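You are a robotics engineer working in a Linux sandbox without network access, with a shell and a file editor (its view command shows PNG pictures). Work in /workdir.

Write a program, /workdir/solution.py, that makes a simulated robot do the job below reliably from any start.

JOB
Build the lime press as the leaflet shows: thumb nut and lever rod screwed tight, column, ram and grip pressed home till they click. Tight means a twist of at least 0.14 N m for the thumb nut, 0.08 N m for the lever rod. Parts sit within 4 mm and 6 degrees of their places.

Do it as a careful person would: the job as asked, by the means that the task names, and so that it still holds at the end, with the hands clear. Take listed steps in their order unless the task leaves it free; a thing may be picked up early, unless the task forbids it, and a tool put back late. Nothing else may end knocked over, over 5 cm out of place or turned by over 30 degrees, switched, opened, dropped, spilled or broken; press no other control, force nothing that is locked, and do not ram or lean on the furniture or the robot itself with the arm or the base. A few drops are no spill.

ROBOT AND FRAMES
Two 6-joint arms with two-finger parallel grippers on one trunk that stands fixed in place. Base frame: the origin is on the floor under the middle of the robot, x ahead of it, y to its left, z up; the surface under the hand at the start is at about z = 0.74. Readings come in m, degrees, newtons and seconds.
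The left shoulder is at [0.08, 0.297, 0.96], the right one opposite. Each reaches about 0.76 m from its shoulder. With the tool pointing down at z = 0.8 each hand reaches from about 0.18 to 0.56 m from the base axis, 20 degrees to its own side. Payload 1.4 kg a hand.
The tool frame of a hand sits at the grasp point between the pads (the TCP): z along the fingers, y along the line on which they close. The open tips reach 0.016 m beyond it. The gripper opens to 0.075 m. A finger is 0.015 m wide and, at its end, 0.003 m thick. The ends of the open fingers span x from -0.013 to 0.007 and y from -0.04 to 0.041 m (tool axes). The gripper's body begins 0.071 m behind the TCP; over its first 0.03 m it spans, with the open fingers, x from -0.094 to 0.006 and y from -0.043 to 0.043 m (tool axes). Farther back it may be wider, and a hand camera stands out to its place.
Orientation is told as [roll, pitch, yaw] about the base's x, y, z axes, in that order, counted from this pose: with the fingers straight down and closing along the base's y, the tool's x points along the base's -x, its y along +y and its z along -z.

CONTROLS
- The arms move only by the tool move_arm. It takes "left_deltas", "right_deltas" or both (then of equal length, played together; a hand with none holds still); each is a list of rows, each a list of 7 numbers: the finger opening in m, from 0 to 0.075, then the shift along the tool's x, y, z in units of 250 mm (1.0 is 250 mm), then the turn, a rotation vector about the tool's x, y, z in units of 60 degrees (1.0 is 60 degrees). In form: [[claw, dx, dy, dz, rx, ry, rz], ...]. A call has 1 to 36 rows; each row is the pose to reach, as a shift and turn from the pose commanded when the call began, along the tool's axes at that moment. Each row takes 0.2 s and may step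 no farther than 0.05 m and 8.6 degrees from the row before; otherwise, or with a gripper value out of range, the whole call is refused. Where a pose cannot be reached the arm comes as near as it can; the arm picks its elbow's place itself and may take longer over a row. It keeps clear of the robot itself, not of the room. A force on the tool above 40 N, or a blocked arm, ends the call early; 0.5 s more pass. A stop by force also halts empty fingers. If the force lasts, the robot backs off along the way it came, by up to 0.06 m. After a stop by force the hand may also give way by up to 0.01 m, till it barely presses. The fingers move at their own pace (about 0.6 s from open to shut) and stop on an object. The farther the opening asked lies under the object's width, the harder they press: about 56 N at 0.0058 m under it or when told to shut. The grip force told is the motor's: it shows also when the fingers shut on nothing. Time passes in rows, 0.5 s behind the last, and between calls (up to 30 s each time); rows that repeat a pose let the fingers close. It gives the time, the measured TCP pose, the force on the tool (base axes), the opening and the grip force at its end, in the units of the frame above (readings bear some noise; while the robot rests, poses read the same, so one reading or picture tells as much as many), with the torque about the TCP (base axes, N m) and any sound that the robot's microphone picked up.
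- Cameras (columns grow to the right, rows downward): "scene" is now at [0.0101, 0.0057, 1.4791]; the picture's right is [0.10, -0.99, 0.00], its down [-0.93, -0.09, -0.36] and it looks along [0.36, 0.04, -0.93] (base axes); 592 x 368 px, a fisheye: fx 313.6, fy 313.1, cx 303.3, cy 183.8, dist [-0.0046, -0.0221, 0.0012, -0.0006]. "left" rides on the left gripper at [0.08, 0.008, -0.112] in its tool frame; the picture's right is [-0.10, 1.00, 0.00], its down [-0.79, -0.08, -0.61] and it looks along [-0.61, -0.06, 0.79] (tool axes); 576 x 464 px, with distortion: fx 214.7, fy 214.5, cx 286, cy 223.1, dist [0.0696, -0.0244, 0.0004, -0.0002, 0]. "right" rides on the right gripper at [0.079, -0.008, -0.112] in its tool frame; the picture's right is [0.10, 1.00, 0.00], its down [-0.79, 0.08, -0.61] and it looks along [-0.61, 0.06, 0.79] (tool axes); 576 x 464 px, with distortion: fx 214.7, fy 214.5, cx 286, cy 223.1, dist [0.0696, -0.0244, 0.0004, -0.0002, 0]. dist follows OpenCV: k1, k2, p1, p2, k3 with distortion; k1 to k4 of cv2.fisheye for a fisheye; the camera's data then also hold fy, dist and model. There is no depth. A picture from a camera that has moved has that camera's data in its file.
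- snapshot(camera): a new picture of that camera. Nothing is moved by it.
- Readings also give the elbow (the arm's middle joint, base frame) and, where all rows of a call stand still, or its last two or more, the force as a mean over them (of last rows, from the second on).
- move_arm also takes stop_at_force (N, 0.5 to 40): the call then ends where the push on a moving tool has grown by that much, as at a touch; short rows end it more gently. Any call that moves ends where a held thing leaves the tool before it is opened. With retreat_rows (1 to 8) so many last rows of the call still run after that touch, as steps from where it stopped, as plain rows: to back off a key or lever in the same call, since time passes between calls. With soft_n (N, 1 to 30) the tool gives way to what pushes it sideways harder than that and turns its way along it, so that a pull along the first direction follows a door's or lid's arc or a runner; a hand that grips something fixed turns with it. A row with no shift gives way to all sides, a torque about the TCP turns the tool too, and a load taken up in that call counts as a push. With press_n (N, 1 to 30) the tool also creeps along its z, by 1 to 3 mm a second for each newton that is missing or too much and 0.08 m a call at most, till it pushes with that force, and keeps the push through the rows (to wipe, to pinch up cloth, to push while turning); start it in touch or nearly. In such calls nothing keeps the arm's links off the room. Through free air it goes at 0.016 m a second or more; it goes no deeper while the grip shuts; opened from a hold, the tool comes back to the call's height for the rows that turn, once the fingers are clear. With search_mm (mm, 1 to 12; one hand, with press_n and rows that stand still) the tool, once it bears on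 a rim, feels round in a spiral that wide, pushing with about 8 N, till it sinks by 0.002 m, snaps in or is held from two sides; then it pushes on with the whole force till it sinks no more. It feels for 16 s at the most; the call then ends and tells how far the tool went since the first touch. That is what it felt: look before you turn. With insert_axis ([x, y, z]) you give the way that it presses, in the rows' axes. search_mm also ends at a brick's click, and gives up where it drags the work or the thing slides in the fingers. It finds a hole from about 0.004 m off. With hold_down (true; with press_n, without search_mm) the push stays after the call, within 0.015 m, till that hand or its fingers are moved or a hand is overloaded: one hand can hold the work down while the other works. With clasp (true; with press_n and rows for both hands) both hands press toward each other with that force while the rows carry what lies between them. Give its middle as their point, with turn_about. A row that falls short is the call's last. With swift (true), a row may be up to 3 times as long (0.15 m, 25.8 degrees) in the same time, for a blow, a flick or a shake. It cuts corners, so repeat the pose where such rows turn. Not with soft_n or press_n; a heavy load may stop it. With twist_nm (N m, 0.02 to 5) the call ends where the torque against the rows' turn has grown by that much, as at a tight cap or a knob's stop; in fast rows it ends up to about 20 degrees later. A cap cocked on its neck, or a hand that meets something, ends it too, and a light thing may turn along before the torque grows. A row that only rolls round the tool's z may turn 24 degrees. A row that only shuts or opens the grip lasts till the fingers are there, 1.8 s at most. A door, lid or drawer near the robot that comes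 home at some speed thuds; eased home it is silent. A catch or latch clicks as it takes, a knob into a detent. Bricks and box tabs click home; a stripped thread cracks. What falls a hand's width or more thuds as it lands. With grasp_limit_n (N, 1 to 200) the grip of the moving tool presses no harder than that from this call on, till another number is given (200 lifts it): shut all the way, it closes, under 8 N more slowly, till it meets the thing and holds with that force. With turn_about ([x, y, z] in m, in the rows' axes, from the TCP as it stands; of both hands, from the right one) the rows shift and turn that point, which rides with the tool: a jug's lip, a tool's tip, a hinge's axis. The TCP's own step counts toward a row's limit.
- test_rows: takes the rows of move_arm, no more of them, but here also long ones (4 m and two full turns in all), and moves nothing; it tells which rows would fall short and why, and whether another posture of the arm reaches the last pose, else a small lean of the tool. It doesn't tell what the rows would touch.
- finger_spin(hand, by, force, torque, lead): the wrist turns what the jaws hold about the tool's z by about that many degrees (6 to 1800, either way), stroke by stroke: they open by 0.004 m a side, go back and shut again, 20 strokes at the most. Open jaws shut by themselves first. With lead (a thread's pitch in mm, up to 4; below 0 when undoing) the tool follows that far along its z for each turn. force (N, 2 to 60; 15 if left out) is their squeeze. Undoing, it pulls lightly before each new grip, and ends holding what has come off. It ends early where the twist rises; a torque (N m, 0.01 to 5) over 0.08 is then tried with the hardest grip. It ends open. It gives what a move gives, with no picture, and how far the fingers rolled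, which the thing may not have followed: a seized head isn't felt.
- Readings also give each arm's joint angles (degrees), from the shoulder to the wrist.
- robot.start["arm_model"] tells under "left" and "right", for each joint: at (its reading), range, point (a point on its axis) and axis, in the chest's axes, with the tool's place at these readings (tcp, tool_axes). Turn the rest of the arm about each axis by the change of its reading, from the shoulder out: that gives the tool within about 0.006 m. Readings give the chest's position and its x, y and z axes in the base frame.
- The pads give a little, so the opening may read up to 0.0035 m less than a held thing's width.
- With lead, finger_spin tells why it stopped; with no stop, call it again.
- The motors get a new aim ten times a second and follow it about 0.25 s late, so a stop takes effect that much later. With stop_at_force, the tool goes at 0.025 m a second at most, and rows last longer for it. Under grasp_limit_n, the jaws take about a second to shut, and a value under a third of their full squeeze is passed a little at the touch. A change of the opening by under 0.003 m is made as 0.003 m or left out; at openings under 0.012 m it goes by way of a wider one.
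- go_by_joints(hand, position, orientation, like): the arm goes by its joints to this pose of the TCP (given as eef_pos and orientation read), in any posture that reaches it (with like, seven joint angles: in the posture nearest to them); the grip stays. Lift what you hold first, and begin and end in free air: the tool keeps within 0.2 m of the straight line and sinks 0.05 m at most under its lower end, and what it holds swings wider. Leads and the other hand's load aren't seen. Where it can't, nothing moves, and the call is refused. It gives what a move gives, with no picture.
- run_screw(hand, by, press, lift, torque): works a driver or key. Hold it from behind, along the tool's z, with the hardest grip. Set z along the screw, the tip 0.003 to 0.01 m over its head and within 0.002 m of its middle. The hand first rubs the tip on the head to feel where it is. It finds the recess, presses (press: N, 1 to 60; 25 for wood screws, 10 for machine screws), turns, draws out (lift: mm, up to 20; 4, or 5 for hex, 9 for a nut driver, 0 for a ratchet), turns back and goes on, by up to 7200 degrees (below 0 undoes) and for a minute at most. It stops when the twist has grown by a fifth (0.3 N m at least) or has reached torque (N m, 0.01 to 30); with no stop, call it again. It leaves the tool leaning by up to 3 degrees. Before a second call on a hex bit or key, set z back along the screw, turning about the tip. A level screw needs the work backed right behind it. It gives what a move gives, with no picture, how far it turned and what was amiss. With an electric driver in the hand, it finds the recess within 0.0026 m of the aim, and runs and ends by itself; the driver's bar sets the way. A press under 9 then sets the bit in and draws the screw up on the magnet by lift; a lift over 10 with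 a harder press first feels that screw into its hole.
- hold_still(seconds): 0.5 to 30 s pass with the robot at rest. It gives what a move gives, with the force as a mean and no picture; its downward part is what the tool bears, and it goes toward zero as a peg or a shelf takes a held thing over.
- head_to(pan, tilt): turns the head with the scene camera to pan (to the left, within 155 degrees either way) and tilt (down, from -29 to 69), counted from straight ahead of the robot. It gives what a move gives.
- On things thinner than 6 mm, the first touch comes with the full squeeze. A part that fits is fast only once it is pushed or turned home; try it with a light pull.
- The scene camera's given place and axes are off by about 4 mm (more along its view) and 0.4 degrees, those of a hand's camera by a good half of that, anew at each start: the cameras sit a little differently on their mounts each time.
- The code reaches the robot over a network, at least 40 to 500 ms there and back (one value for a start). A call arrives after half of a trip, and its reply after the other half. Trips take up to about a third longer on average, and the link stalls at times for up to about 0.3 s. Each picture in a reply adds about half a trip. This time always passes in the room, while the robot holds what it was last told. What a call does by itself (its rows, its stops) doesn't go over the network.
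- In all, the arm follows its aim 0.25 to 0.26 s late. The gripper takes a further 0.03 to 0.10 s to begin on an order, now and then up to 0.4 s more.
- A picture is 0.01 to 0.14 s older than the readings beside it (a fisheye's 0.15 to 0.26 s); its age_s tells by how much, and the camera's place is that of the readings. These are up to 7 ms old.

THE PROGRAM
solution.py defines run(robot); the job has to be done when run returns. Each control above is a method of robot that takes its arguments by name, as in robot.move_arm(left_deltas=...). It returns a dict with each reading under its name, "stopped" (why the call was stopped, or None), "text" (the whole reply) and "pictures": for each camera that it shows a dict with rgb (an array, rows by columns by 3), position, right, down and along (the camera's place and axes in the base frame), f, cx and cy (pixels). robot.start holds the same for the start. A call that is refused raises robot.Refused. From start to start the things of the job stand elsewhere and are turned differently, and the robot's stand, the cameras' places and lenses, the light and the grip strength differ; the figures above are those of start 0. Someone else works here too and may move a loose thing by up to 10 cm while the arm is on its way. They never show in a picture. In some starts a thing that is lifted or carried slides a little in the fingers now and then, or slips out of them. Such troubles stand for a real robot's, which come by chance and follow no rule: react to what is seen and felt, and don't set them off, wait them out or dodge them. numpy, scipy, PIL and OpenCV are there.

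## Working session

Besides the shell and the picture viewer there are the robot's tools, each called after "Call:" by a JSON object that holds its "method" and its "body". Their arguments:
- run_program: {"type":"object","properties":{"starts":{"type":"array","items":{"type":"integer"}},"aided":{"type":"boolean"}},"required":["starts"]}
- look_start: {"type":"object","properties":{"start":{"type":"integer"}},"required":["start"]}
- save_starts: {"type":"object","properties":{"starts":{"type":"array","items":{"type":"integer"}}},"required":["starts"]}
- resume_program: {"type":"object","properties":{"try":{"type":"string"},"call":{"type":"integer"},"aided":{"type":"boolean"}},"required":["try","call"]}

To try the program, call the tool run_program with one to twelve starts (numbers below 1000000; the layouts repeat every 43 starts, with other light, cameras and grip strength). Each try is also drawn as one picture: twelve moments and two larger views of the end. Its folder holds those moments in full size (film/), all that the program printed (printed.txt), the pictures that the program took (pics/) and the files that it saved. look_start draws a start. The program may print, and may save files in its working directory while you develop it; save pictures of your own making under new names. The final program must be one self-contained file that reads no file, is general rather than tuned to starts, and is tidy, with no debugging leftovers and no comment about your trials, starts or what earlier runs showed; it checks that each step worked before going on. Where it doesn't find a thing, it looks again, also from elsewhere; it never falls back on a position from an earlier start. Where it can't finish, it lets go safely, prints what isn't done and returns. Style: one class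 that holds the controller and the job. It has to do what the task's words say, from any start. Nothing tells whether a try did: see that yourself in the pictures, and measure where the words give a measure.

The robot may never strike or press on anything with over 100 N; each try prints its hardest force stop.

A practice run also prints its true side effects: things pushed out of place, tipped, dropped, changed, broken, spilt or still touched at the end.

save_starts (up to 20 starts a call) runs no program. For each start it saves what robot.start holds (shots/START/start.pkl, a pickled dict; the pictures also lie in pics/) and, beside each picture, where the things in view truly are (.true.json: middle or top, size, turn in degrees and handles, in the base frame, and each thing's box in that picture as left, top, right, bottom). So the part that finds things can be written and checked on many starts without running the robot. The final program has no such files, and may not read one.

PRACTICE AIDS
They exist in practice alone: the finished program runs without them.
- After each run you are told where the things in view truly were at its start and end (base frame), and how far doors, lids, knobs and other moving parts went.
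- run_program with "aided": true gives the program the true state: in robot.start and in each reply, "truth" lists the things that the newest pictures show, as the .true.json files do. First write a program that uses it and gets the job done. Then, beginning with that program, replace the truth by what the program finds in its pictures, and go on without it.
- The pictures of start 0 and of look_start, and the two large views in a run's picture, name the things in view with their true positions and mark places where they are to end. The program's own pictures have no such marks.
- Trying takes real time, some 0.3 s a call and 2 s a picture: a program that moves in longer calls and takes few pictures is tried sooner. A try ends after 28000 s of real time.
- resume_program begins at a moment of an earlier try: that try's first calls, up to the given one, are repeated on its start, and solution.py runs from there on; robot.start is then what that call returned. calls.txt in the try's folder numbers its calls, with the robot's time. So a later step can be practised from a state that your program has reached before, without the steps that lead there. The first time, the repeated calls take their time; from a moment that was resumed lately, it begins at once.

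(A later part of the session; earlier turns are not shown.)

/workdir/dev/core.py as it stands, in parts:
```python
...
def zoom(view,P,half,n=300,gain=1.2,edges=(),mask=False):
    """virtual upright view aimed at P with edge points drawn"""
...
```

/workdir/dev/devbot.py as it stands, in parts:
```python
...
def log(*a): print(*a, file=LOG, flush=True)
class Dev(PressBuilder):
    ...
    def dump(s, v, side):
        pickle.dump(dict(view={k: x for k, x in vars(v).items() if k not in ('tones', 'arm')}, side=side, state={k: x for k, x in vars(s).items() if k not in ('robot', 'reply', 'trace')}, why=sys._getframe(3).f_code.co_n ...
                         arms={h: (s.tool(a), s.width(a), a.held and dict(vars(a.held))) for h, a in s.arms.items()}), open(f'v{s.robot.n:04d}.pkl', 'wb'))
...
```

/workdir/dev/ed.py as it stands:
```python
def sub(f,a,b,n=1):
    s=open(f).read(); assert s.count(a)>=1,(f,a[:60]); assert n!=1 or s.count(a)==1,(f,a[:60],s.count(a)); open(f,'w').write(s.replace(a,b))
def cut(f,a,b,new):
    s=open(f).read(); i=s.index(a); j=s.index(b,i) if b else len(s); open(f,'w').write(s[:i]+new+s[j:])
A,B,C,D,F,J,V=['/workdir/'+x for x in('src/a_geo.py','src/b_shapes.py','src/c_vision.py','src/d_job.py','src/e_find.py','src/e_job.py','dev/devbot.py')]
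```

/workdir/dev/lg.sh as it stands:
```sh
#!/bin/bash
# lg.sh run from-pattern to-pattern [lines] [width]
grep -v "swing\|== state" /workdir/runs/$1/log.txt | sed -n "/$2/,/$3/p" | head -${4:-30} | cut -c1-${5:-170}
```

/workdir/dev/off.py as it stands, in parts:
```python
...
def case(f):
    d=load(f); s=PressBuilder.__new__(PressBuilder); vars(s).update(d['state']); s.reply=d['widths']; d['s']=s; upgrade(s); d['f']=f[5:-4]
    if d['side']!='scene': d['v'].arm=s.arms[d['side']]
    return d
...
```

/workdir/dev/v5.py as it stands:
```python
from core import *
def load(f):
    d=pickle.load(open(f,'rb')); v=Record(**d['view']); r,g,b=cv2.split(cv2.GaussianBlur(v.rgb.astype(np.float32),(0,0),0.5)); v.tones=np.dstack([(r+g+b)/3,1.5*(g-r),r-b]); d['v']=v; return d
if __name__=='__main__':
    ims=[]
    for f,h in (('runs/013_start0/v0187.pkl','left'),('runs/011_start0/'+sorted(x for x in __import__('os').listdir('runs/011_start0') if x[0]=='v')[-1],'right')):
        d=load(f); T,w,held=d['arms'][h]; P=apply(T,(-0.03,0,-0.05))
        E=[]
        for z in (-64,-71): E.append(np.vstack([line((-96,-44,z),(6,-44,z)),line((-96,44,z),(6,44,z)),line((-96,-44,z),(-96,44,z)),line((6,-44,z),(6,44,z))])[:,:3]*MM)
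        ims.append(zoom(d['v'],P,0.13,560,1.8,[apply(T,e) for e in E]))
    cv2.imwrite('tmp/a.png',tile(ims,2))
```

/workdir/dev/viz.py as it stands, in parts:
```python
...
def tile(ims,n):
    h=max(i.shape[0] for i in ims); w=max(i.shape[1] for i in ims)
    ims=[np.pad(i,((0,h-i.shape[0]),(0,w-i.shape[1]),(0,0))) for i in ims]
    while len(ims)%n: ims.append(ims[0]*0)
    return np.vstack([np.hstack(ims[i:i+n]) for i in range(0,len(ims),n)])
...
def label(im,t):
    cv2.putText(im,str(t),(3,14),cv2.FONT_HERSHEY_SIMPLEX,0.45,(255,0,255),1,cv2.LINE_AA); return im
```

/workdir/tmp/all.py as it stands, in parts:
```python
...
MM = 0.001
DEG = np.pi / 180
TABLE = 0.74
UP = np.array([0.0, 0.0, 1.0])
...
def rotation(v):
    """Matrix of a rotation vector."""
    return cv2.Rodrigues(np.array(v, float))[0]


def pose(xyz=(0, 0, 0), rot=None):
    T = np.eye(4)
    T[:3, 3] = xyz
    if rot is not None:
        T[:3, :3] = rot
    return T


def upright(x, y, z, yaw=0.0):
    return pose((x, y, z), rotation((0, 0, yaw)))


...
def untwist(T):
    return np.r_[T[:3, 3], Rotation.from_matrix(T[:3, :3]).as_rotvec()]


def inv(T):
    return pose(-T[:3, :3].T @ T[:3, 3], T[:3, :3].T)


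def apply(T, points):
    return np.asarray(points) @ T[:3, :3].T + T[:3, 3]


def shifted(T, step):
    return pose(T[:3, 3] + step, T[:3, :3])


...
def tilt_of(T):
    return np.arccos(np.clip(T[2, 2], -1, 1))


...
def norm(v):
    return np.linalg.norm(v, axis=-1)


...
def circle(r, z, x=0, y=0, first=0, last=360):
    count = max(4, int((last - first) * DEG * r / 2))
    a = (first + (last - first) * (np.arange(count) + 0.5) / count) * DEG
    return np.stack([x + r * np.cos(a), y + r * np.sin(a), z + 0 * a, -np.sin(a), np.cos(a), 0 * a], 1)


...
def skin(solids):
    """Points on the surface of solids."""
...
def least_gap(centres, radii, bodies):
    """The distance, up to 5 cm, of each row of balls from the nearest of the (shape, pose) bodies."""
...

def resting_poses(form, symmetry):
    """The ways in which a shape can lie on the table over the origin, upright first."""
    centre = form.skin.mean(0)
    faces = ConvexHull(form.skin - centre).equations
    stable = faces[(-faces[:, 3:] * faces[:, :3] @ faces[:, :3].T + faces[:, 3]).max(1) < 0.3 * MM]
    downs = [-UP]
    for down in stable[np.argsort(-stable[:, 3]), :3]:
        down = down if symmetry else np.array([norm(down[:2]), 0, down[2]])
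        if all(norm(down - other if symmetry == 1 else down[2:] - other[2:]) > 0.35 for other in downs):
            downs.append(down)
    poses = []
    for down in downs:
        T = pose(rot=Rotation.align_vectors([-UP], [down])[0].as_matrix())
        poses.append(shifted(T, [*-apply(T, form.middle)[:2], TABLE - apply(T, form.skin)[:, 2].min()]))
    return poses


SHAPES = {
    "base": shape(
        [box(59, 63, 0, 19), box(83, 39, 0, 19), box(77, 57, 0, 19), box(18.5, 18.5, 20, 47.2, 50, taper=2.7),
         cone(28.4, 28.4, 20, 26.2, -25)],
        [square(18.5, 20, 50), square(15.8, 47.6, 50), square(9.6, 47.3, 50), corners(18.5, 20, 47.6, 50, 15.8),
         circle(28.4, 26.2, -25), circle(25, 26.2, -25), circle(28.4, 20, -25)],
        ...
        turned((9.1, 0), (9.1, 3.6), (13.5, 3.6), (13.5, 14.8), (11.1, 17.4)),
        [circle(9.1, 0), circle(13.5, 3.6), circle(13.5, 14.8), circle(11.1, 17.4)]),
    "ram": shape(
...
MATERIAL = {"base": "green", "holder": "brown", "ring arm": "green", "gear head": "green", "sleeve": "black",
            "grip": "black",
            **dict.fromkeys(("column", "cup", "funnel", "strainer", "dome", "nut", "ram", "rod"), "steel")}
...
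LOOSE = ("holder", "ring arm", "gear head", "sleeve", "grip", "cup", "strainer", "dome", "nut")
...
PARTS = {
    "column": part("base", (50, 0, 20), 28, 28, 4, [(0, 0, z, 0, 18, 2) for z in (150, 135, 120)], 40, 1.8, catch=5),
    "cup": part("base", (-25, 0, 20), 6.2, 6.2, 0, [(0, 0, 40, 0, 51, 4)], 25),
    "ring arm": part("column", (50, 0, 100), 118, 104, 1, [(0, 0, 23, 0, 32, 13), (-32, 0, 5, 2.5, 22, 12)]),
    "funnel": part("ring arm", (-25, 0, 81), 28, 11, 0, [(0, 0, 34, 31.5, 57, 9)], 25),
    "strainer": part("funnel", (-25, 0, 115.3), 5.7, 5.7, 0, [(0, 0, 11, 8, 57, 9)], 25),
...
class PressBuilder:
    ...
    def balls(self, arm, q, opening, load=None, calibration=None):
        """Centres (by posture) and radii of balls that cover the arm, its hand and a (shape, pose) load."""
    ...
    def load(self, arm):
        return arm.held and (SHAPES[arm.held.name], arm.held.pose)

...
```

```bash
cd /workdir; cat dev/v7.py | head -30; cat dev/off.py; python3 dev/v7.py "029_start19:225:ring arm:150" "029_start19:224:ring arm:150" "029_start19:280:ring arm:150"; dev/lg.sh 029_start19 "stir 305" "seated ring" 90 150 | tail -12
```

```text
from v5 import *
def show(run,n,name,half=0.05,size=380,gain=1.5,draw=True):
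    d=load(f"runs/{run}/v{n:04d}.pkl"); v=d['v']
    T=d['things'].get(name)
    for h,(tool,w,held) in d['arms'].items():
        if held and held['name']==name: T=tool@held['pose']
    E=visible_edges(v,[(SHAPES[name],T)],[(SHAPES[k],P) for k,P in d['things'].items() if k!=name])
    return label(zoom(v,apply(T,SHAPES[name].middle),half,size,gain,[E] if draw else []),f'{run} {n} {name}')
if __name__=='__main__':
    a=sys.argv[1:]; draw=a[0]!='-'; a=a[0 if draw else 1:]
    cv2.imwrite('tmp/a.png',tile([show(x.split(':')[0],int(x.split(':')[1]),x.split(':')[2].replace('_',' '),*map(float,x.split(':')[3:]),draw=draw) for x in a],4))
"""offline access to logged views with the state at their time"""
from v5 import *
import copy, collections, os
exec(open('/workdir/dev/devbot.py').read().replace("open('log.txt', 'w')","open('/dev/null','w')"))
def upgrade(s):
    if hasattr(s,'lost'): return
    s.lost=set(); s.bench=s.things.get('base'); s.racked={n:IN_HOLDER[n] for n in s.racked}; s.built={n:inv(s.bench)@s.things[n] for n in s.built}
    for a in s.arms.values():
        if getattr(a,'held',None): a.held.taken=a.held.pose
def case(f):
    d=load(f); s=PressBuilder.__new__(PressBuilder); vars(s).update(d['state']); s.reply=d['widths']; d['s']=s; upgrade(s); d['f']=f[5:-4]
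    if d['side']!='scene': d['v'].arm=s.arms[d['side']]
    return d
def cases(pattern,why=''):
    for f in sorted(glob.glob(f'runs/{pattern}/v*.pkl')):
        d=pickle.load(open(f,'rb'))
        if why in d.get('why',''): yield case(f)
def true_base(s):
    b=s.things['base']; return upright(round(b[0,3]/0.05+0.1)*0.05-0.005,round((b[1,3]-0.03)/0.05)*0.05+0.03,TABLE)
def err(d,n,T=None):
    s=d['s']; t=d['truth'].get(n)
    if t is None: return None
    T=s.places()[n] if T is None else T
    return (apply(inv(s.things['base'])@T,SHAPES[n].middle)-apply(inv(true_base(s)),t['centre']))*1e3
def state(run,tag):
    s=PressBuilder.__new__(PressBuilder); vars(s).update(pickle.load(open(sorted(glob.glob(f'runs/{run}/state_{tag}*.pkl'))[0],'rb'))); s.reply={'left_gripper_width':.075,'right_gripper_width':.075}; return s
   stir 316 [0.5 -0.7 5.2 -0.2 0.0 0.1] F [-0.2, 1.2, 1.4] w 0.0213
   load 318 touch est [0.7 0.2 4.6 -0.2 0.3 0.2] true [-0.0 0.0 4.0] yaw 0 tilt 0 ba58/233 ba75/35 ri47/252 ri78/92 worth 0.62
   stir 321 [0.4 -0.2 4.6 -0.1 -0.1 0.2] F [0.7, 0.3, 1.4] w 0.0213
   load 323 touch est [1.0 -0.0 4.2 -0.1 -0.1 0.3] true [-0.0 0.0 3.0] yaw 0 tilt 0 ba59/251 ba75/38 ri48/250 ri76/101 worth 0.61
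!!! trouble 325 the ring arm does not slide down
   load 328 touch est [1.2 0.3 4.2 0.1 -0.3 0.1] true [-0.0 0.0 3.0] yaw 0 tilt 0 ba59/235 ba76/38 ri49/244 ri74/93 worth 0.61
   load 333  est [-0.7 -1.0 144.8 0.4 0.5 0.1] true [-0.0 -1.0 144.0] yaw 0 tilt 0 ba60/368 ba60/201 ri53/273 ri56/357 worth 0.55
   load 336  est [2.8 0.1 127.6 0.4 0.1 -0.0] true [3.0 1.0 126.0] yaw 0 tilt 0 ba62/351 ba61/203 ri51/269 ri58/357 worth 0.54
   probe 339 [0.9 -0.6 100.7 -0.2 0.3 0.3] F [-2.7, -1.5, -0.6] w 0.0213
   press 3.5 340 [-1.5 -1.7 86.6 -0.9 1.7 0.4] F [4.3, 2.9, 1.5] w 0.0213
   lowered 345 [-1.6 -1.2 3.6 -0.3 0.6 0.1] F [-1.8, 0.5, 9.9] w 0.0213
   seated ring arm True [0.2 -0.5 1.1 -0.4 -0.7 -0.1] true [-0.0 0.0 -1.0] yaw 0 tilt 1 P65/245 ri49/326 P55/145 ri73/262 P64/224 ri49/326 P55/142 ri7
```

View /workdir/tmp/a.png

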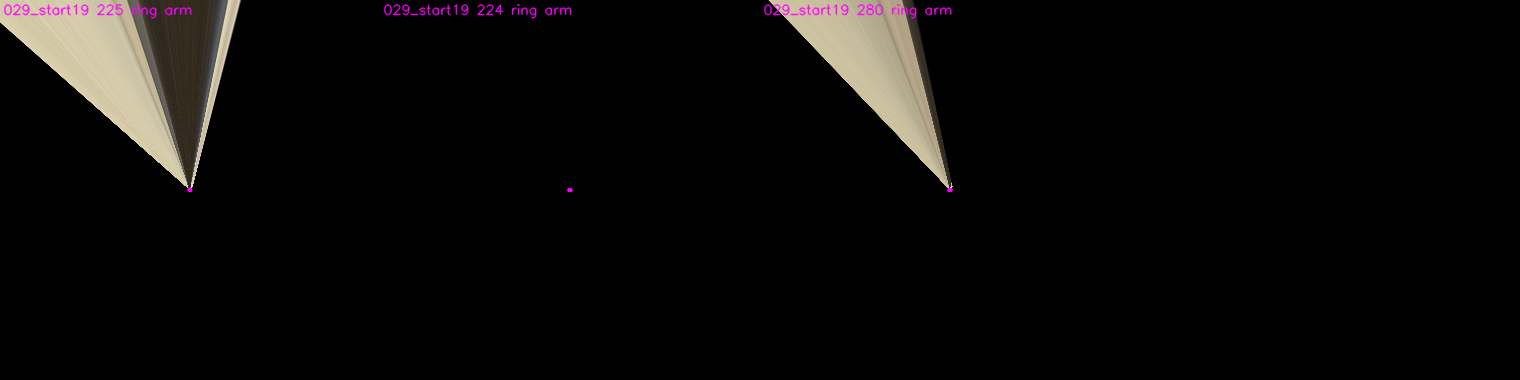

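```bash
cd /workdir; python3 dev/v7.py - "029_start19:225:ring arm:0.12" "029_start19:224:ring arm:0.08" "029_start19:280:ring arm:0.12"; cat > dev/r1.py <<'E'
from off import *
d=case('runs/029_start19/v0225.pkl'); s=d['s']; a=s.arms['right']
c,r=s.balls(a,a.q[None],0.0213)
for n,T in s.things.items(): print(n, round(least_gap(c,r,[(SHAPES[n],T)])[0]*1e3,1),end='; ')
print(untwist(inv(a.held.pose))*U)
E
python3 dev/r1.py
```

```text
base 50.0; leaflet 50.0; holder 50.0; funnel 50.0; ram 50.0; rod 50.0; gear head 50.0; sleeve 50.0; grip 50.0; strainer 50.0; dome 50.0; nut 50.0; column 0.9; cup 42.0; [-34.99   0.29  19.41  -1.7  148.99   1.39]
```

View /workdir/tmp/a.png

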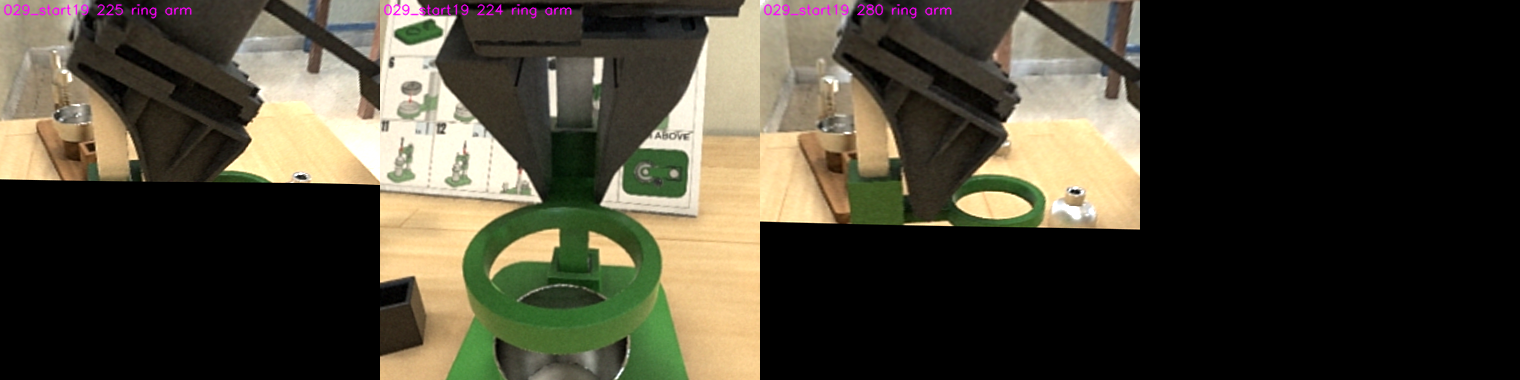

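```bash
cd /workdir; cat > dev/r2.py <<'E'
import glob,re,sys
name=sys.argv[1]
for f in sorted(glob.glob('runs/%s_*/log.txt'%sys.argv[2])):
    L=open(f).read().split('\n'); out=[]; on=False
    for l in L:
        if l.startswith('--- '):
            on=l.startswith('--- '+name)
            if on: out.append('|'+re.sub(r' cpu.*| \[.*','',l[len(name)+5:]).replace('score ','').replace(' stop None','').strip())
        elif on:
            w=l.split()
            if not w: continue
            if w[0] in('probe','stir'): out.append(w[0][0])
            elif w[0]=='HOLD' and 'slid' in l: out.append('SLID')
            elif w[0]=='!!!': out.append('!'+' '.join(w[-3:]) if 'measured' not in l else '!stop')
            elif w[0]=='seated': out.append('ok' if 'True' in l else 'NO')
    print(f[5:-8],' '.join(out)[:200])
E
python3 dev/r2.py "ring arm" "02[6789]"; python3 dev/r2.py "gear head" 029
```

```text
026_start0 |left (0, 45, 270) 3.5 SLID SLID p ok
026_start1 |left (1, 35, 0) 3.1 p ok
026_start2 |left (1, 45, 0) 4.6 p ok
026_start3 |left (0, 25, 90) 3.4 stop |left (1, 45, 0) 4.9 SLID p s ok
026_start5 |left (0, 25, 90) 3.4 stop !stop |left (0, 25, 90) 3.4 stop |left (1, 45, 0) 4.9 p s ok
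026_start8 |left (0, 45, 270) 3.3 stop |left (1, 45, 0) 4.9 p s ok
027_start12 |left (0, 45, 270) 3.3 p s ok
027_start13 |left (0, 45, 270) 4.0 p ok
027_start14 |left (1, 45, 0) 4.9 p ok
027_start16 |left (1, 35, 0) 3.4 p ok
027_start17 |right (1, 45, 0) 4.1 p ok
027_start9 |left (0, 35, 90) 3.4 stop |left (1, 45, 0) 4.9 p s ok
028_start10 |right (1, 45, 0) 4.9 p ok
028_start11 |left (0, 45, 270) 3.5 p ok
028_start4 |left (0, 25, 90) 3.4 stop |left (1, 45, 0) 4.9 p s ok
028_start45 |left (1, 45, 0) 4.7 SLID p ok
028_start48 |left (0, 25, 90) 3.4 stop |left (1, 45, 0) 4.9 p ok
028_start51 |left (0, 45, 270) 3.4 stop |left (1, 45, 0) 4.9 p s s ok
028_start55 |left (0, 45, 270) 3.2 p ok
028_start56 |left (0, 45, 270) 4.0 p ok
028_start59 |left (1, 35, 0) 3.4 p ok
028_start6 |left (1, 35, 0) 3.6 !stop |left (1, 35, 0) 3.2 p s ok
028_start60 |right (1, 45, 0) 4.3 p ok
028_start7 
029_start10 |right (1, 45, 0) 4.9 p ok
029_start15 |right (1, 45, 0) 4.9 p ok
029_start18 
029_start19 |left (0, 25, 0) 3.4 stop |right (1, 45, 0) 4.9 !stop |right (1, 45, 0) 4.1 !stop |right (1, 45, 0) 4.1 p s SLID s s s !not slide down s s s s !not slide down p s s s s !not slide down p s s s s !not 
029_start45 |left (1, 45, 0) 4.7 p s ok
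029_start48 |left (0, 25, 90) 3.4 stop |left (1, 45, 0) 4.9 p s ok
029_start51 |left (0, 45, 270) 3.2 stop |left (1, 45, 0) 4.6 p ok
029_start56 |left (1, 35, 0) 3.4 !where it was |left (0, 45, 270) 4.0 p s ok
029_start59 |left (1, 35, 0) 3.4 !where it was |left (0, 45, 270) 2.8 p ok
029_start6 |left (1, 35, 0) 3.6 p ok
029_start60 |right (1, 45, 0) 3.4 p ok
029_start7 |left (1, 35, 0) 3.8 p ok
029_start10 |left (1, 0, 180) 4.2 stop |left (1, 35, 0) 5.7 p s ok
029_start15 |left (1, 45, 0) 3.6 p s SLID s SLID s SLID !reach that far |right (1, 35, 0) 5.3 ok
029_start18 
029_start19 |right (1, 35, 0) 1.0 p s ok
029_start45 
029_start48 |left (1, 25, 180) 4.2 stop |right (1, 35, 0) 5.7 p ok
029_start51 |left (1, 0, 180) 4.2 stop |left (1, 35, 0) 5.7 p s ok
029_start56 |early left (0, -15, 0) 2.5 stop |left (0, 35, 0) 4.9 p s ok
029_start59 |left (1, -15, 180) 4.2 stop |right (1, 35, 0) 5.7 p s ok
029_start6 |left (1, 25, 0) 6.0 p ok
029_start60 |left (1, 35, 0) 4.2 p ok
029_start7 
```

```bash
cd /workdir; for r in 51 60 6 10; do dev/lg.sh 029_start$r "--- dome  " "seated dome" 14 135 | grep -v "part \|^---"; echo; done
```

```text
   load 266  est [-2.0 -0.2 51.2 2.6 -0.1 -0.5] true [-2.0 0.0 51.2] yaw 129 tilt 2 ba41/391 ba46/324 do57/98 do42/86 st40/138 st36/143
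   load 269  est [-1.5 2.9 35.7 2.7 -0.3 -0.0] true [-2.0 3.0 35.2] yaw 130 tilt 3 ba42/416 ba45/301 do59/99 do40/81 st57/90 st37/154 w
   probe 275 [-1.7 1.6 4.9 2.8 -0.5 -0.2] F [-2.0, -0.9, 0.6] w 0.0182
   load 277 touch est [-0.9 1.4 5.1 2.8 -0.7 -0.2] true [-1.0 1.0 6.2] yaw 129 tilt 3 ba44/488 ba46/285 do46/59 do42/32 st50/74 st31/10
   stir 278 [-3.8 -2.2 -0.3 0.8 -0.1 -0.9] F [2.3, 2.2, -0.3] w 0.0182
   load 280 touch est [-3.2 -1.6 0.1 1.0 -0.3 -1.0] true [-3.0 -1.0 0.2] yaw 129 tilt 1 ba47/339 ba48/290 do46/55 do39/27 st41/64 st31/
   lowered 280 [-3.2 -1.6 0.1 1.0 -0.3 -1.0] F [2.3, 2.2, -0.3] w 0.0182
   seated dome True [-3.6 -1.0 -1.0 0.9 -0.6 -1.0] true [-4.0 -1.0 -0.8] yaw 129 tilt 1 P42/466 do60/80 P44/367 do38/93 P42/467 do61/81

   load 289  est [1.3 -3.0 49.6 1.9 1.9 -0.2] true [1.0 -3.0 50.2] yaw 44 tilt 3 ba33/457 ba39/369 do49/99 do37/68 st38/120 st27/148 wo
   load 292  est [-0.2 -0.6 27.9 2.7 2.0 -0.1] true [-1.0 -1.0 27.2] yaw 45 tilt 3 ba37/462 ba42/341 do46/97 do54/71 st33/105 st29/132 
   probe 298 [0.4 1.1 3.4 2.5 1.3 -0.3] F [-0.3, -1.2, 0.6] w 0.018
   load 300 touch est [0.5 0.9 4.2 2.7 1.3 -0.4] true [-1.0 1.0 4.2] yaw 44 tilt 3 ba39/475 ba43/326 do41/56 do54/24 st50/65 st29/129 w
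   stir 301 [-1.0 -1.5 0.1 1.7 1.7 -0.2] F [2.6, 1.6, 2.1] w 0.018
   load 303 touch est [-1.8 -2.4 1.1 1.6 2.0 -0.3] true [-2.0 -2.0 0.2] yaw 45 tilt 2 ba38/488 ba41/331 do39/54 do59/24 st47/85 st33/14
   lowered 306 [-1.8 -1.8 -0.0 1.9 1.6 -0.1] F [-3.8, -3.3, 2.2] w 0.018
   seated dome True [-1.0 -0.7 -0.8 2.7 -0.3 -0.1] true [-2.0 -1.0 -0.8] yaw 45 tilt 1 P39/340 do55/82 P39/431 do44/96 P39/340 do54/83 

   load 223  est [4.0 -0.5 46.5 0.0 1.3 1.5] true [4.0 -1.0 47.2] yaw 243 tilt 1 ba52/276 ba42/365 do61/97 do55/76 st50/121 st37/143 wo
   load 226  est [1.5 0.5 32.4 0.2 1.4 1.6] true [2.0 1.0 32.2] yaw 244 tilt 1 ba53/272 ba41/373 do65/97 do57/73 st43/120 st37/142 wort
   probe 231 [-1.5 0.4 0.9 0.5 1.2 1.8] F [-0.1, -0.9, 2.1] w 0.0181
   load 233 touch est [-1.5 0.5 1.2 0.5 1.3 1.7] true [-1.0 0.0 1.2] yaw 244 tilt 1 ba52/294 ba41/376 do66/55 do48/25 st42/132 st36/112
   lowered 235 [-1.7 0.4 -0.3 0.4 1.1 1.3] F [2.6, -2.1, 3.7] w 0.0181
   seated dome True [-1.2 0.1 -0.3 -0.8 -1.6 1.3] true [-2.0 0.0 -0.8] yaw 243 tilt 1 P45/401 do53/83 P42/416 do42/87 P46/400 do55/83 P

   load 214  est [-1.9 -1.7 45.1 0.5 -1.0 1.0] true [-2.0 -2.0 46.2] yaw -73 tilt 1 ba49/355 ba42/370 do63/95 do50/81 st46/123 st51/97 
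   load 217  est [0.7 0.4 31.8 1.0 -1.5 1.1] true [0.0 1.0 32.2] yaw -73 tilt 1 ba50/355 ba44/370 do62/95 do55/76 st44/114 st54/98 wort
   probe 220 [-1.5 -1.6 -1.2 -0.0 -1.0 1.4] F [0.0, -0.8, 1.4] w 0.018
   load 222 touch est [-1.6 -0.9 -1.3 0.1 -0.9 1.5] true [-2.0 -1.0 -0.8] yaw -73 tilt 1 ba50/332 ba44/385 do54/51 do42/29 st54/88 st63
   lowered 222 [-1.6 -0.9 -1.3 0.1 -0.9 1.5] F [0.0, -0.8, 1.4] w 0.018
   seated dome True [-2.1 -1.5 -1.6 -0.6 -0.8 1.0] true [-2.0 -1.0 -0.8] yaw -73 tilt 1 P46/416 do52/82 P41/424 do46/86 P46/415 do51/82
```

```bash
cd /workdir; grep -h -A3 "left the tool" runs/02[6789]_*/log.txt | grep -c "!!!"; for f in runs/02[6789]_*/log.txt; do grep -A6 "!!!.*left the tool" $f | grep "search\|found" | grep -v state | cut -c1-52 | tr '\n' ' ' | sed "s|^|${f:5:11}|;s|\$|\n|"; done; ls -d runs/02[6789]_* | wc -l; cat dev/p5.py; cat dev/h3.py | head -20
```

```text
11
026_start2/   search nut 437 {'name': 'thumb nut', 'centre': [0    search nut 464 {'name': 'thumb nut', 'centre': [0 
026_start5/   search ring arm 130 {'name': 'ring arm', 'centre'    found [0.5 1.2 0.0] tilt 0 {'name': 'ring arm', ' 
028_start48   search gear head 429 [-3.8 -4.2 -0.4]    found [-0.5 -0.3 0.0] tilt 0 true tilt 0 gear hea 
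028_start56   search funnel 154 [-0.7 -0.7 0.0]    found [0.5 0.5 0.0] tilt 0 true tilt 2 funnel~0.3 
028_start6/   search ring arm 140 [7.4 11.6 -0.4]    found [1.3 0.5 -0.0] tilt 0 true tilt 0 ring arm~ 
029_start15   search grip 666 [-4.5 6.5 -0.4]    found [-1.3 0.6 -0.4] tilt 88 true tilt 87 grip~0 
029_start18   search nut 61 [-58.6 -44.4 -0.3]    found [-1.0 -0.5 5.2] tilt 130 true tilt 180 nut~ 
029_start19   search ring arm 147 [-5.1 7.0 -0.2]    found [-1.8 1.0 -0.0] tilt 0 true tilt 0 ring arm    search ring arm 171 [-2.1 11.7 -0.1]    found [-2.6 0.2 -0.0] tilt 0 true tilt 0 ring arm 
029_start56   search nut 404 [-0.8 0.3 -0.5]    found [0.1 -1.2 -0.3] tilt 0 true tilt 0 nut~0.19 
029_start6/   search ram 518 [0.5 -1.3 -1.6]    found [-0.2 -0.8 -1.6] tilt 0 true tilt 0 ram~0.3 
36
"""offline plans on surveyed layouts"""
from s4 import *
def world(k):
    f=f'tmp/world{k}.pkl'
    if os.path.exists(f): things=pickle.load(open(f,'rb')); s=Dev.__new__(Dev); vars(s).update(pickle.load(open(glob.glob(f'runs/022_start{k}/state_calib*')[0],'rb'))); s.things=things; s.racked=list(IN_HOLDER)
    else:
        s,v,V=state(k); s.racked=list(IN_HOLDER)
        for name in (*MATERIAL,'cup','strainer','dome','nut'): s.note(name,s.best_guess(name,s.guesses(v,name),V))
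        pickle.dump(s.things,open(f,'wb'))
    s.mishaps=[]; s.racked=dict(IN_HOLDER); s.built={}; s.lost=set(); s.bench=s.things['base']; s.clutter=[(NEIGHBOURS,s.things['base'])]; s.reply={'left_gripper_width':.075,'right_gripper_width':.075}; return s
def plans(s):
    out=[]
    for n in PARTS:
        if n in s.things and n not in s.racked:
            b=s.plan(n,True)
            if b: s.things[n]=b.stop; out.append('early:'+n)
    for n in PARTS:
        if n in s.things:
            try:
                b=s.plan(n); out.append('--'+n if not np.isfinite(b.score) else '%s%s%d%s%.0f'%(b.arm.side[0],'abc'[b.take.kind[0]],b.take.pitch,'/' if b.stop is None else '*',b.score))
            except Trouble: out.append('--%s--'%n)
        else: out.append('?'+n)
        s.things[n]=s.seat(n); s.built[n]=PARTS[n].seat; s.racked.pop(n,0)
    return out
if __name__=='__main__':
  for k in map(int,sys.argv[1:]):
    s=world(k); print('%2d'%k,' '.join('%-6s'%o for o in plans(s)),flush=True)
"""when things moved by themselves"""
from off import *
for run in sorted(glob.glob('runs/%s'%sys.argv[1])):
    last={}; touched=set(); L=open(run+'/log.txt').read()
    for f in sorted(glob.glob(run+'/v*.pkl')):
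        d=pickle.load(open(f,'rb')); n=int(f[-8:-4])
        for h,(tool,w,held) in d['arms'].items():
            if held: touched.add(held['name'])
        for k,t in d['truth'].items():
            if k in last and k not in touched and k not in IN_HOLDER and norm(np.array(t['centre'])-last[k][1])>0.012: print(run[5:],k,last[k][0],last[k][3],n,d['why'],last[k][1],t['centre'],'yaw',last[k][2],t['yaw'],'tilt',t['tilt'])
            last[k]=(n,t['centre'],t['yaw'],d['why'])
```

```bash
cd /workdir; cat > dev/r3.py <<'E'
from off import *
from v7 import show
out=[]
for run,lo,hi in(('026_start2',437,520),('029_start18',60,140),('029_start56',404,420)):
    for f in sorted(glob.glob(f'runs/{run}/v*.pkl')):
        n=int(f[-8:-4])
        if not lo<=n<=hi: continue
        d=load(f); t=d['truth'].get('nut')
        if d['side']=='scene' or not t: continue
        far=norm(d['v'].pose[:3,3]-t['centre'])
        if far<0.3 and sum(run in o[0] for o in out)<4: out.append((run,label(zoom(d['v'],np.array(t['centre']),0.03,300,1.2,[]),f"{run} {n} tilt {t['tilt']} {far:.2f}")))
cv2.imwrite('tmp/a.png',tile([o[1] for o in out],5))
E
python3 dev/r3.py; grep -h "search nut" runs/026_start2/log.txt | cut -c1-260
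```

```text
   search nut 437 {'name': 'thumb nut', 'centre': [0.495, -0.07, 0.953], 'size': [0.028, 0.028, 0.018], 'yaw': -110.0, 'tilt': 0, 'foot_top_z': [0.944, 0.962], 'n': 437}
   search nut 464 {'name': 'thumb nut', 'centre': [0.495, -0.07, 0.953], 'size': [0.028, 0.028, 0.018], 'yaw': -110.0, 'tilt': 0, 'foot_top_z': [0.944, 0.962], 'n': 464}
```

View /workdir/tmp/a.png

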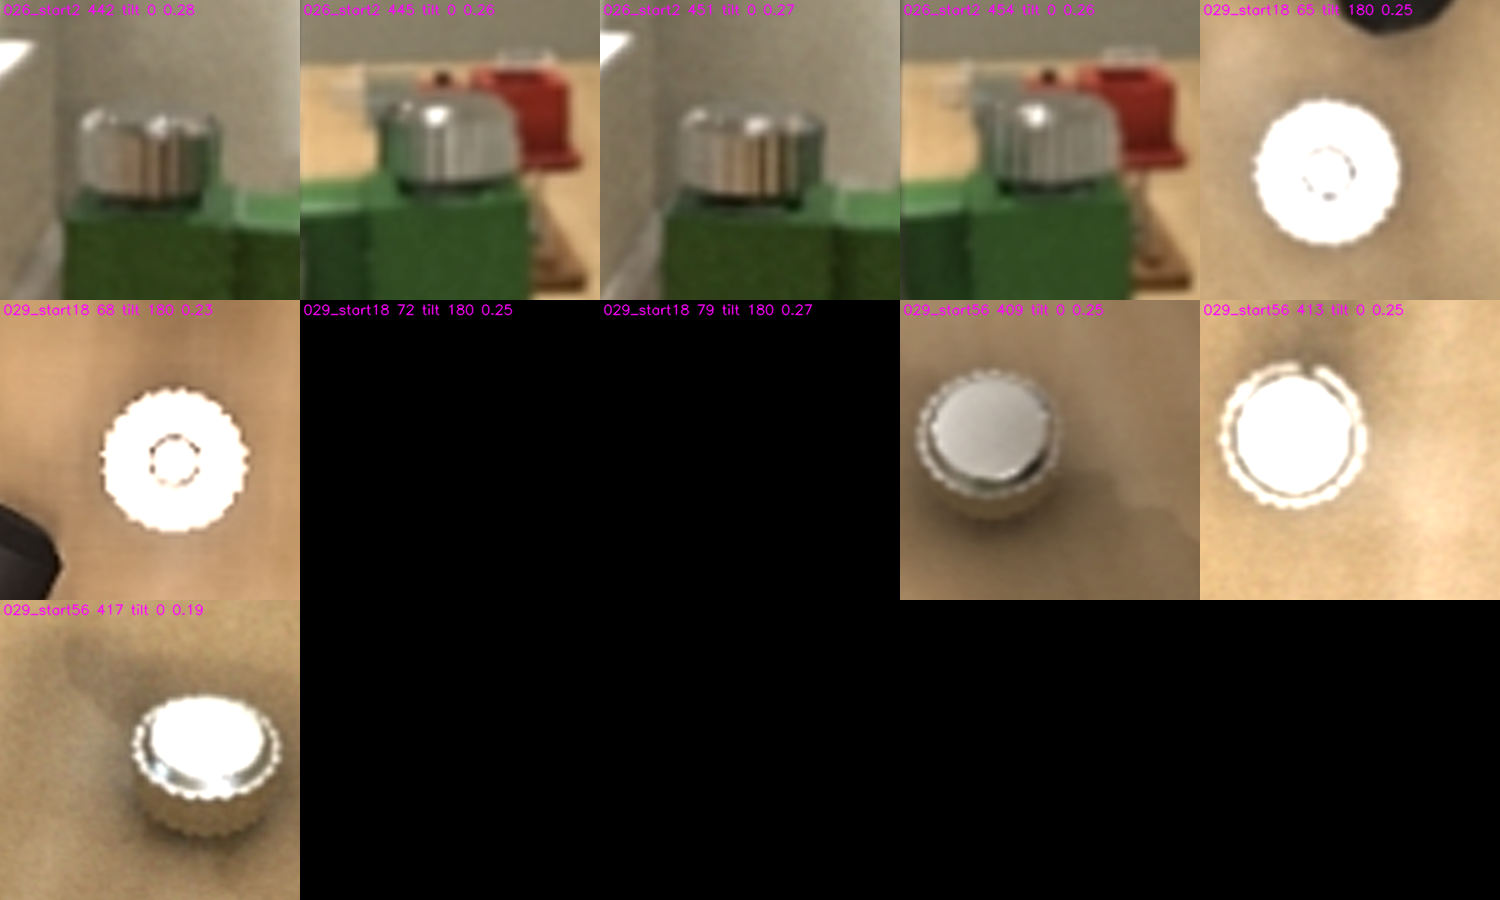

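```bash
cd /workdir; export OMP_NUM_THREADS=1 OPENBLAS_NUM_THREADS=1; cat > dev/r4.py <<'E'
from off import *
lay={}
for run in sorted(glob.glob('runs/02[4-9]_*')):
    k=int(run.split('start')[1])%43; fs=sorted(glob.glob(run+'/v*.pkl'))
    if not fs or k in lay: continue
    d=pickle.load(open(fs[0],'rb'))
    if d['side']=='scene': lay[k]=d['truth']
pickle.dump(lay,open('tmp/layouts.pkl','wb')); print(sorted(lay))
for n in LOOSE[1:]:
    P=sorted((round(t[n]['centre'][0]*1e3),round(t[n]['centre'][1]*1e3)) for t in lay.values() if n in t)
    print(n,P[:4],P[-3:])
print(sorted((round(t['base']['centre'][0]*1e3), min(round(t[n]['centre'][0]*1e3) for n in LOOSE if n in t), max(round(t[n]['centre'][0]*1e3) for n in LOOSE if n in t)) for t in lay.values() if 'base' in t))
im=np.full((700,1000,3),255,np.uint8)
for t in lay.values():
    if 'base' not in t: continue
    for n in LOOSE[1:]:
        if n in t:
            p=(np.array(t[n]['centre'])-t['base']['centre'])*1e3; cv2.putText(im,n[:2],(int(500-p[1])-8,int(350-p[0])+4),0,0.45,(0,120,0) if MATERIAL[n]=='green' else (0,0,0),1)
cv2.imwrite('tmp/a.png',im)
E
python3 dev/r4.py
```

```text
[0, 1, 2, 3, 4, 5, 6, 7, 8, 9, 10, 11, 12, 13, 14, 15, 16, 17, 18, 19]
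ring arm [(220, 262), (298, 159), (302, 205), (306, 488)] [(606, 369), (661, 398), (671, 323)]
gear head [(221, 59), (266, 103), (277, 434), (334, 86)] [(473, 148), (485, 358), (494, 360)]
sleeve [(207, 233), (220, 182), (264, -66), (276, 190)] [(518, 44), (582, -13), (643, 99)]
grip [(220, -35), (252, -327), (252, -169), (281, -416)] [(531, -119), (548, -171), (605, -229)]
cup [(214, 119), (220, -124), (227, 92), (227, 141)] [(448, 171), (516, 208), (625, 82)]
strainer [(219, 205), (230, 307), (243, 284), (255, 321)] [(461, 131), (485, 419), (599, 320)]
dome [(222, -294), (258, -319), (260, -28), (262, -48)] [(613, -282), (670, -255), (717, -228)]
nut [(217, -170), (225, 28), (231, -93), (250, -68)] [(530, -39), (536, 143), (617, 242)]
[]
```

View /workdir/tmp/a.png

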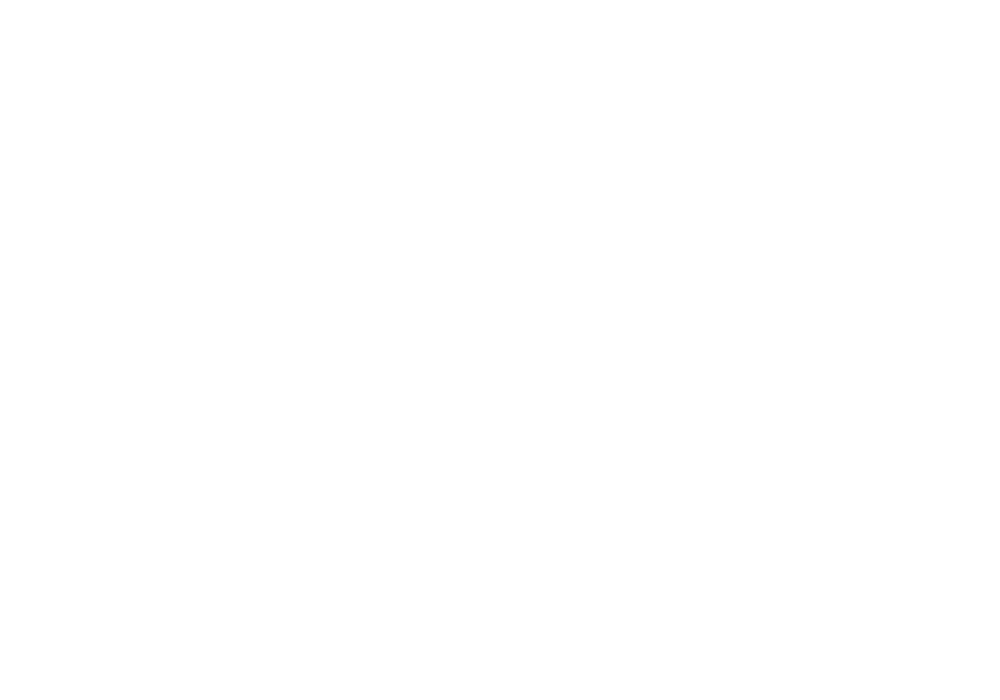

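```bash
cd /workdir/dev; export OMP_NUM_THREADS=1 OPENBLAS_NUM_THREADS=1; cat > /tmp/e1.py <<'E'
from ed import *
cut(B,'def resting_poses','SHAPES = {','''def laid(form, down):
    """The pose over the origin in which a shape touches the table with this direction of its own downward."""
    T = pose(rot=rotation((0, np.arctan2(norm(down[:2]), -down[2]), 0)))
    T = T @ upright(0, 0, 0, -np.arctan2(down[1], down[0] + 1e-6))
    return shifted(T, [*-apply(T, form.middle)[:2], TABLE - apply(T, form.skin)[:, 2].min()])


def resting_poses(form, symmetry):
    """The ways in which a shape can lie on the table over the origin, upright first."""
    faces = ConvexHull(form.skin - form.skin.mean(0)).equations
    stable = faces[(-faces[:, 3:] * faces[:, :3] @ faces[:, :3].T + faces[:, 3]).max(1) < 0.01 * MM]
    downs = [-UP]
    for down in stable[np.argsort(-stable[:, 3]), :3]:
        down = down if symmetry == 1 else np.array([norm(down[:2]), 0, down[2]])
        if all(norm(down - other) > 0.35 for other in downs):
            downs.append(down)
    return [laid(form, down) for down in downs]


''')
sub(B,'[circle(9.1, 0), circle(13.5, 3.6),','[circle(4.5, 0), circle(9.1, 0), circle(13.5, 3.6),')
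E
python3 /tmp/e1.py 2>&1 || (cp /tmp/e1.py e_tmp.py; python3 e_tmp.py); cd ..; python3 - <<'E'
import sys; sys.path.insert(0,'dev')
from off import *
for n in PARTS: print(n,[(round(tilt_of(T)/DEG),round(T[2,0],1),round(T[2,1],1)) for T in resting_poses(SHAPES[n],PARTS[n].symmetry)])
E
```

```text
Traceback (most recent call last):
  File "/tmp/e1.py", line 1, in <module>
    from ed import *
ModuleNotFoundError: No module named 'ed'
column [(0, np.float64(0.0), np.float64(0.0)), (92, np.float64(-1.0), np.float64(0.0)), (180, np.float64(-0.0), np.float64(0.0))]
cup [(0, np.float64(0.0), np.float64(0.0)), (88, np.float64(-1.0), np.float64(0.0)), (180, np.float64(-0.0), np.float64(0.0))]
ring arm [(0, np.float64(0.0), np.float64(0.0)), (165, np.float64(0.3), np.float64(0.0)), (90, np.float64(-0.2), np.float64(1.0)), (90, np.float64(-0.2), np.float64(-1.0)), (124, np.float64(-0.0), np.float64(0.8)), (124, np.float64(-0.0), np.float64(-0.8)), (90, np.float64(-1.0), np.float64(0.0))]
funnel [(0, np.float64(0.0), np.float64(0.0)), (180, np.float64(-0.0), np.float64(0.0)), (41, np.float64(-0.7), np.float64(0.0))]
strainer [(0, np.float64(0.0), np.float64(0.0)), (180, np.float64(-0.0), np.float64(0.0)), (90, np.float64(-1.0), np.float64(0.0))]
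dome [(0, np.float64(0.0), np.float64(0.0)), (122, np.float64(-0.8), np.float64(0.0)), (180, np.float64(-0.0), np.float64(0.0))]
sleeve [(0, np.float64(0.0), np.float64(0.0)), (90, np.float64(-1.0), np.float64(0.0)), (180, np.float64(-0.0), np.float64(0.0))]
gear head [(0, np.float64(0.0), np.float64(0.0)), (180, np.float64(-0.0), np.float64(0.0)), (90, np.float64(-0.0), np.float64(-1.0)), (106, np.float64(0.5), np.float64(0.8)), (93, np.float64(-0.0), np.float64(1.0)), (105, np.float64(-0.3), np.float64(0.9)), (90, np.float64(-1.0), np.float64(0.0))]
nut [(0, np.float64(0.0), np.float64(0.0)), (180, np.float64(-0.0), np.float64(0.0)), (90, np.float64(-1.0), np.float64(0.0))]
ram [(0, np.float64(0.0), np.float64(0.0)), (87, np.float64(-1.0), np.float64(0.0)), (180, np.float64(-0.0), np.float64(0.0))]
rod [(0, np.float64(0.0), np.float64(0.0)), (90, np.float64(-1.0), np.float64(0.0)), (180, np.float64(-0.0), np.float64(0.0))]
grip [(0, np.float64(0.0), np.float64(0.0)), (88, np.float64(-1.0), np.float64(0.0)), (180, np.float64(-0.0), np.float64(0.0))]
```

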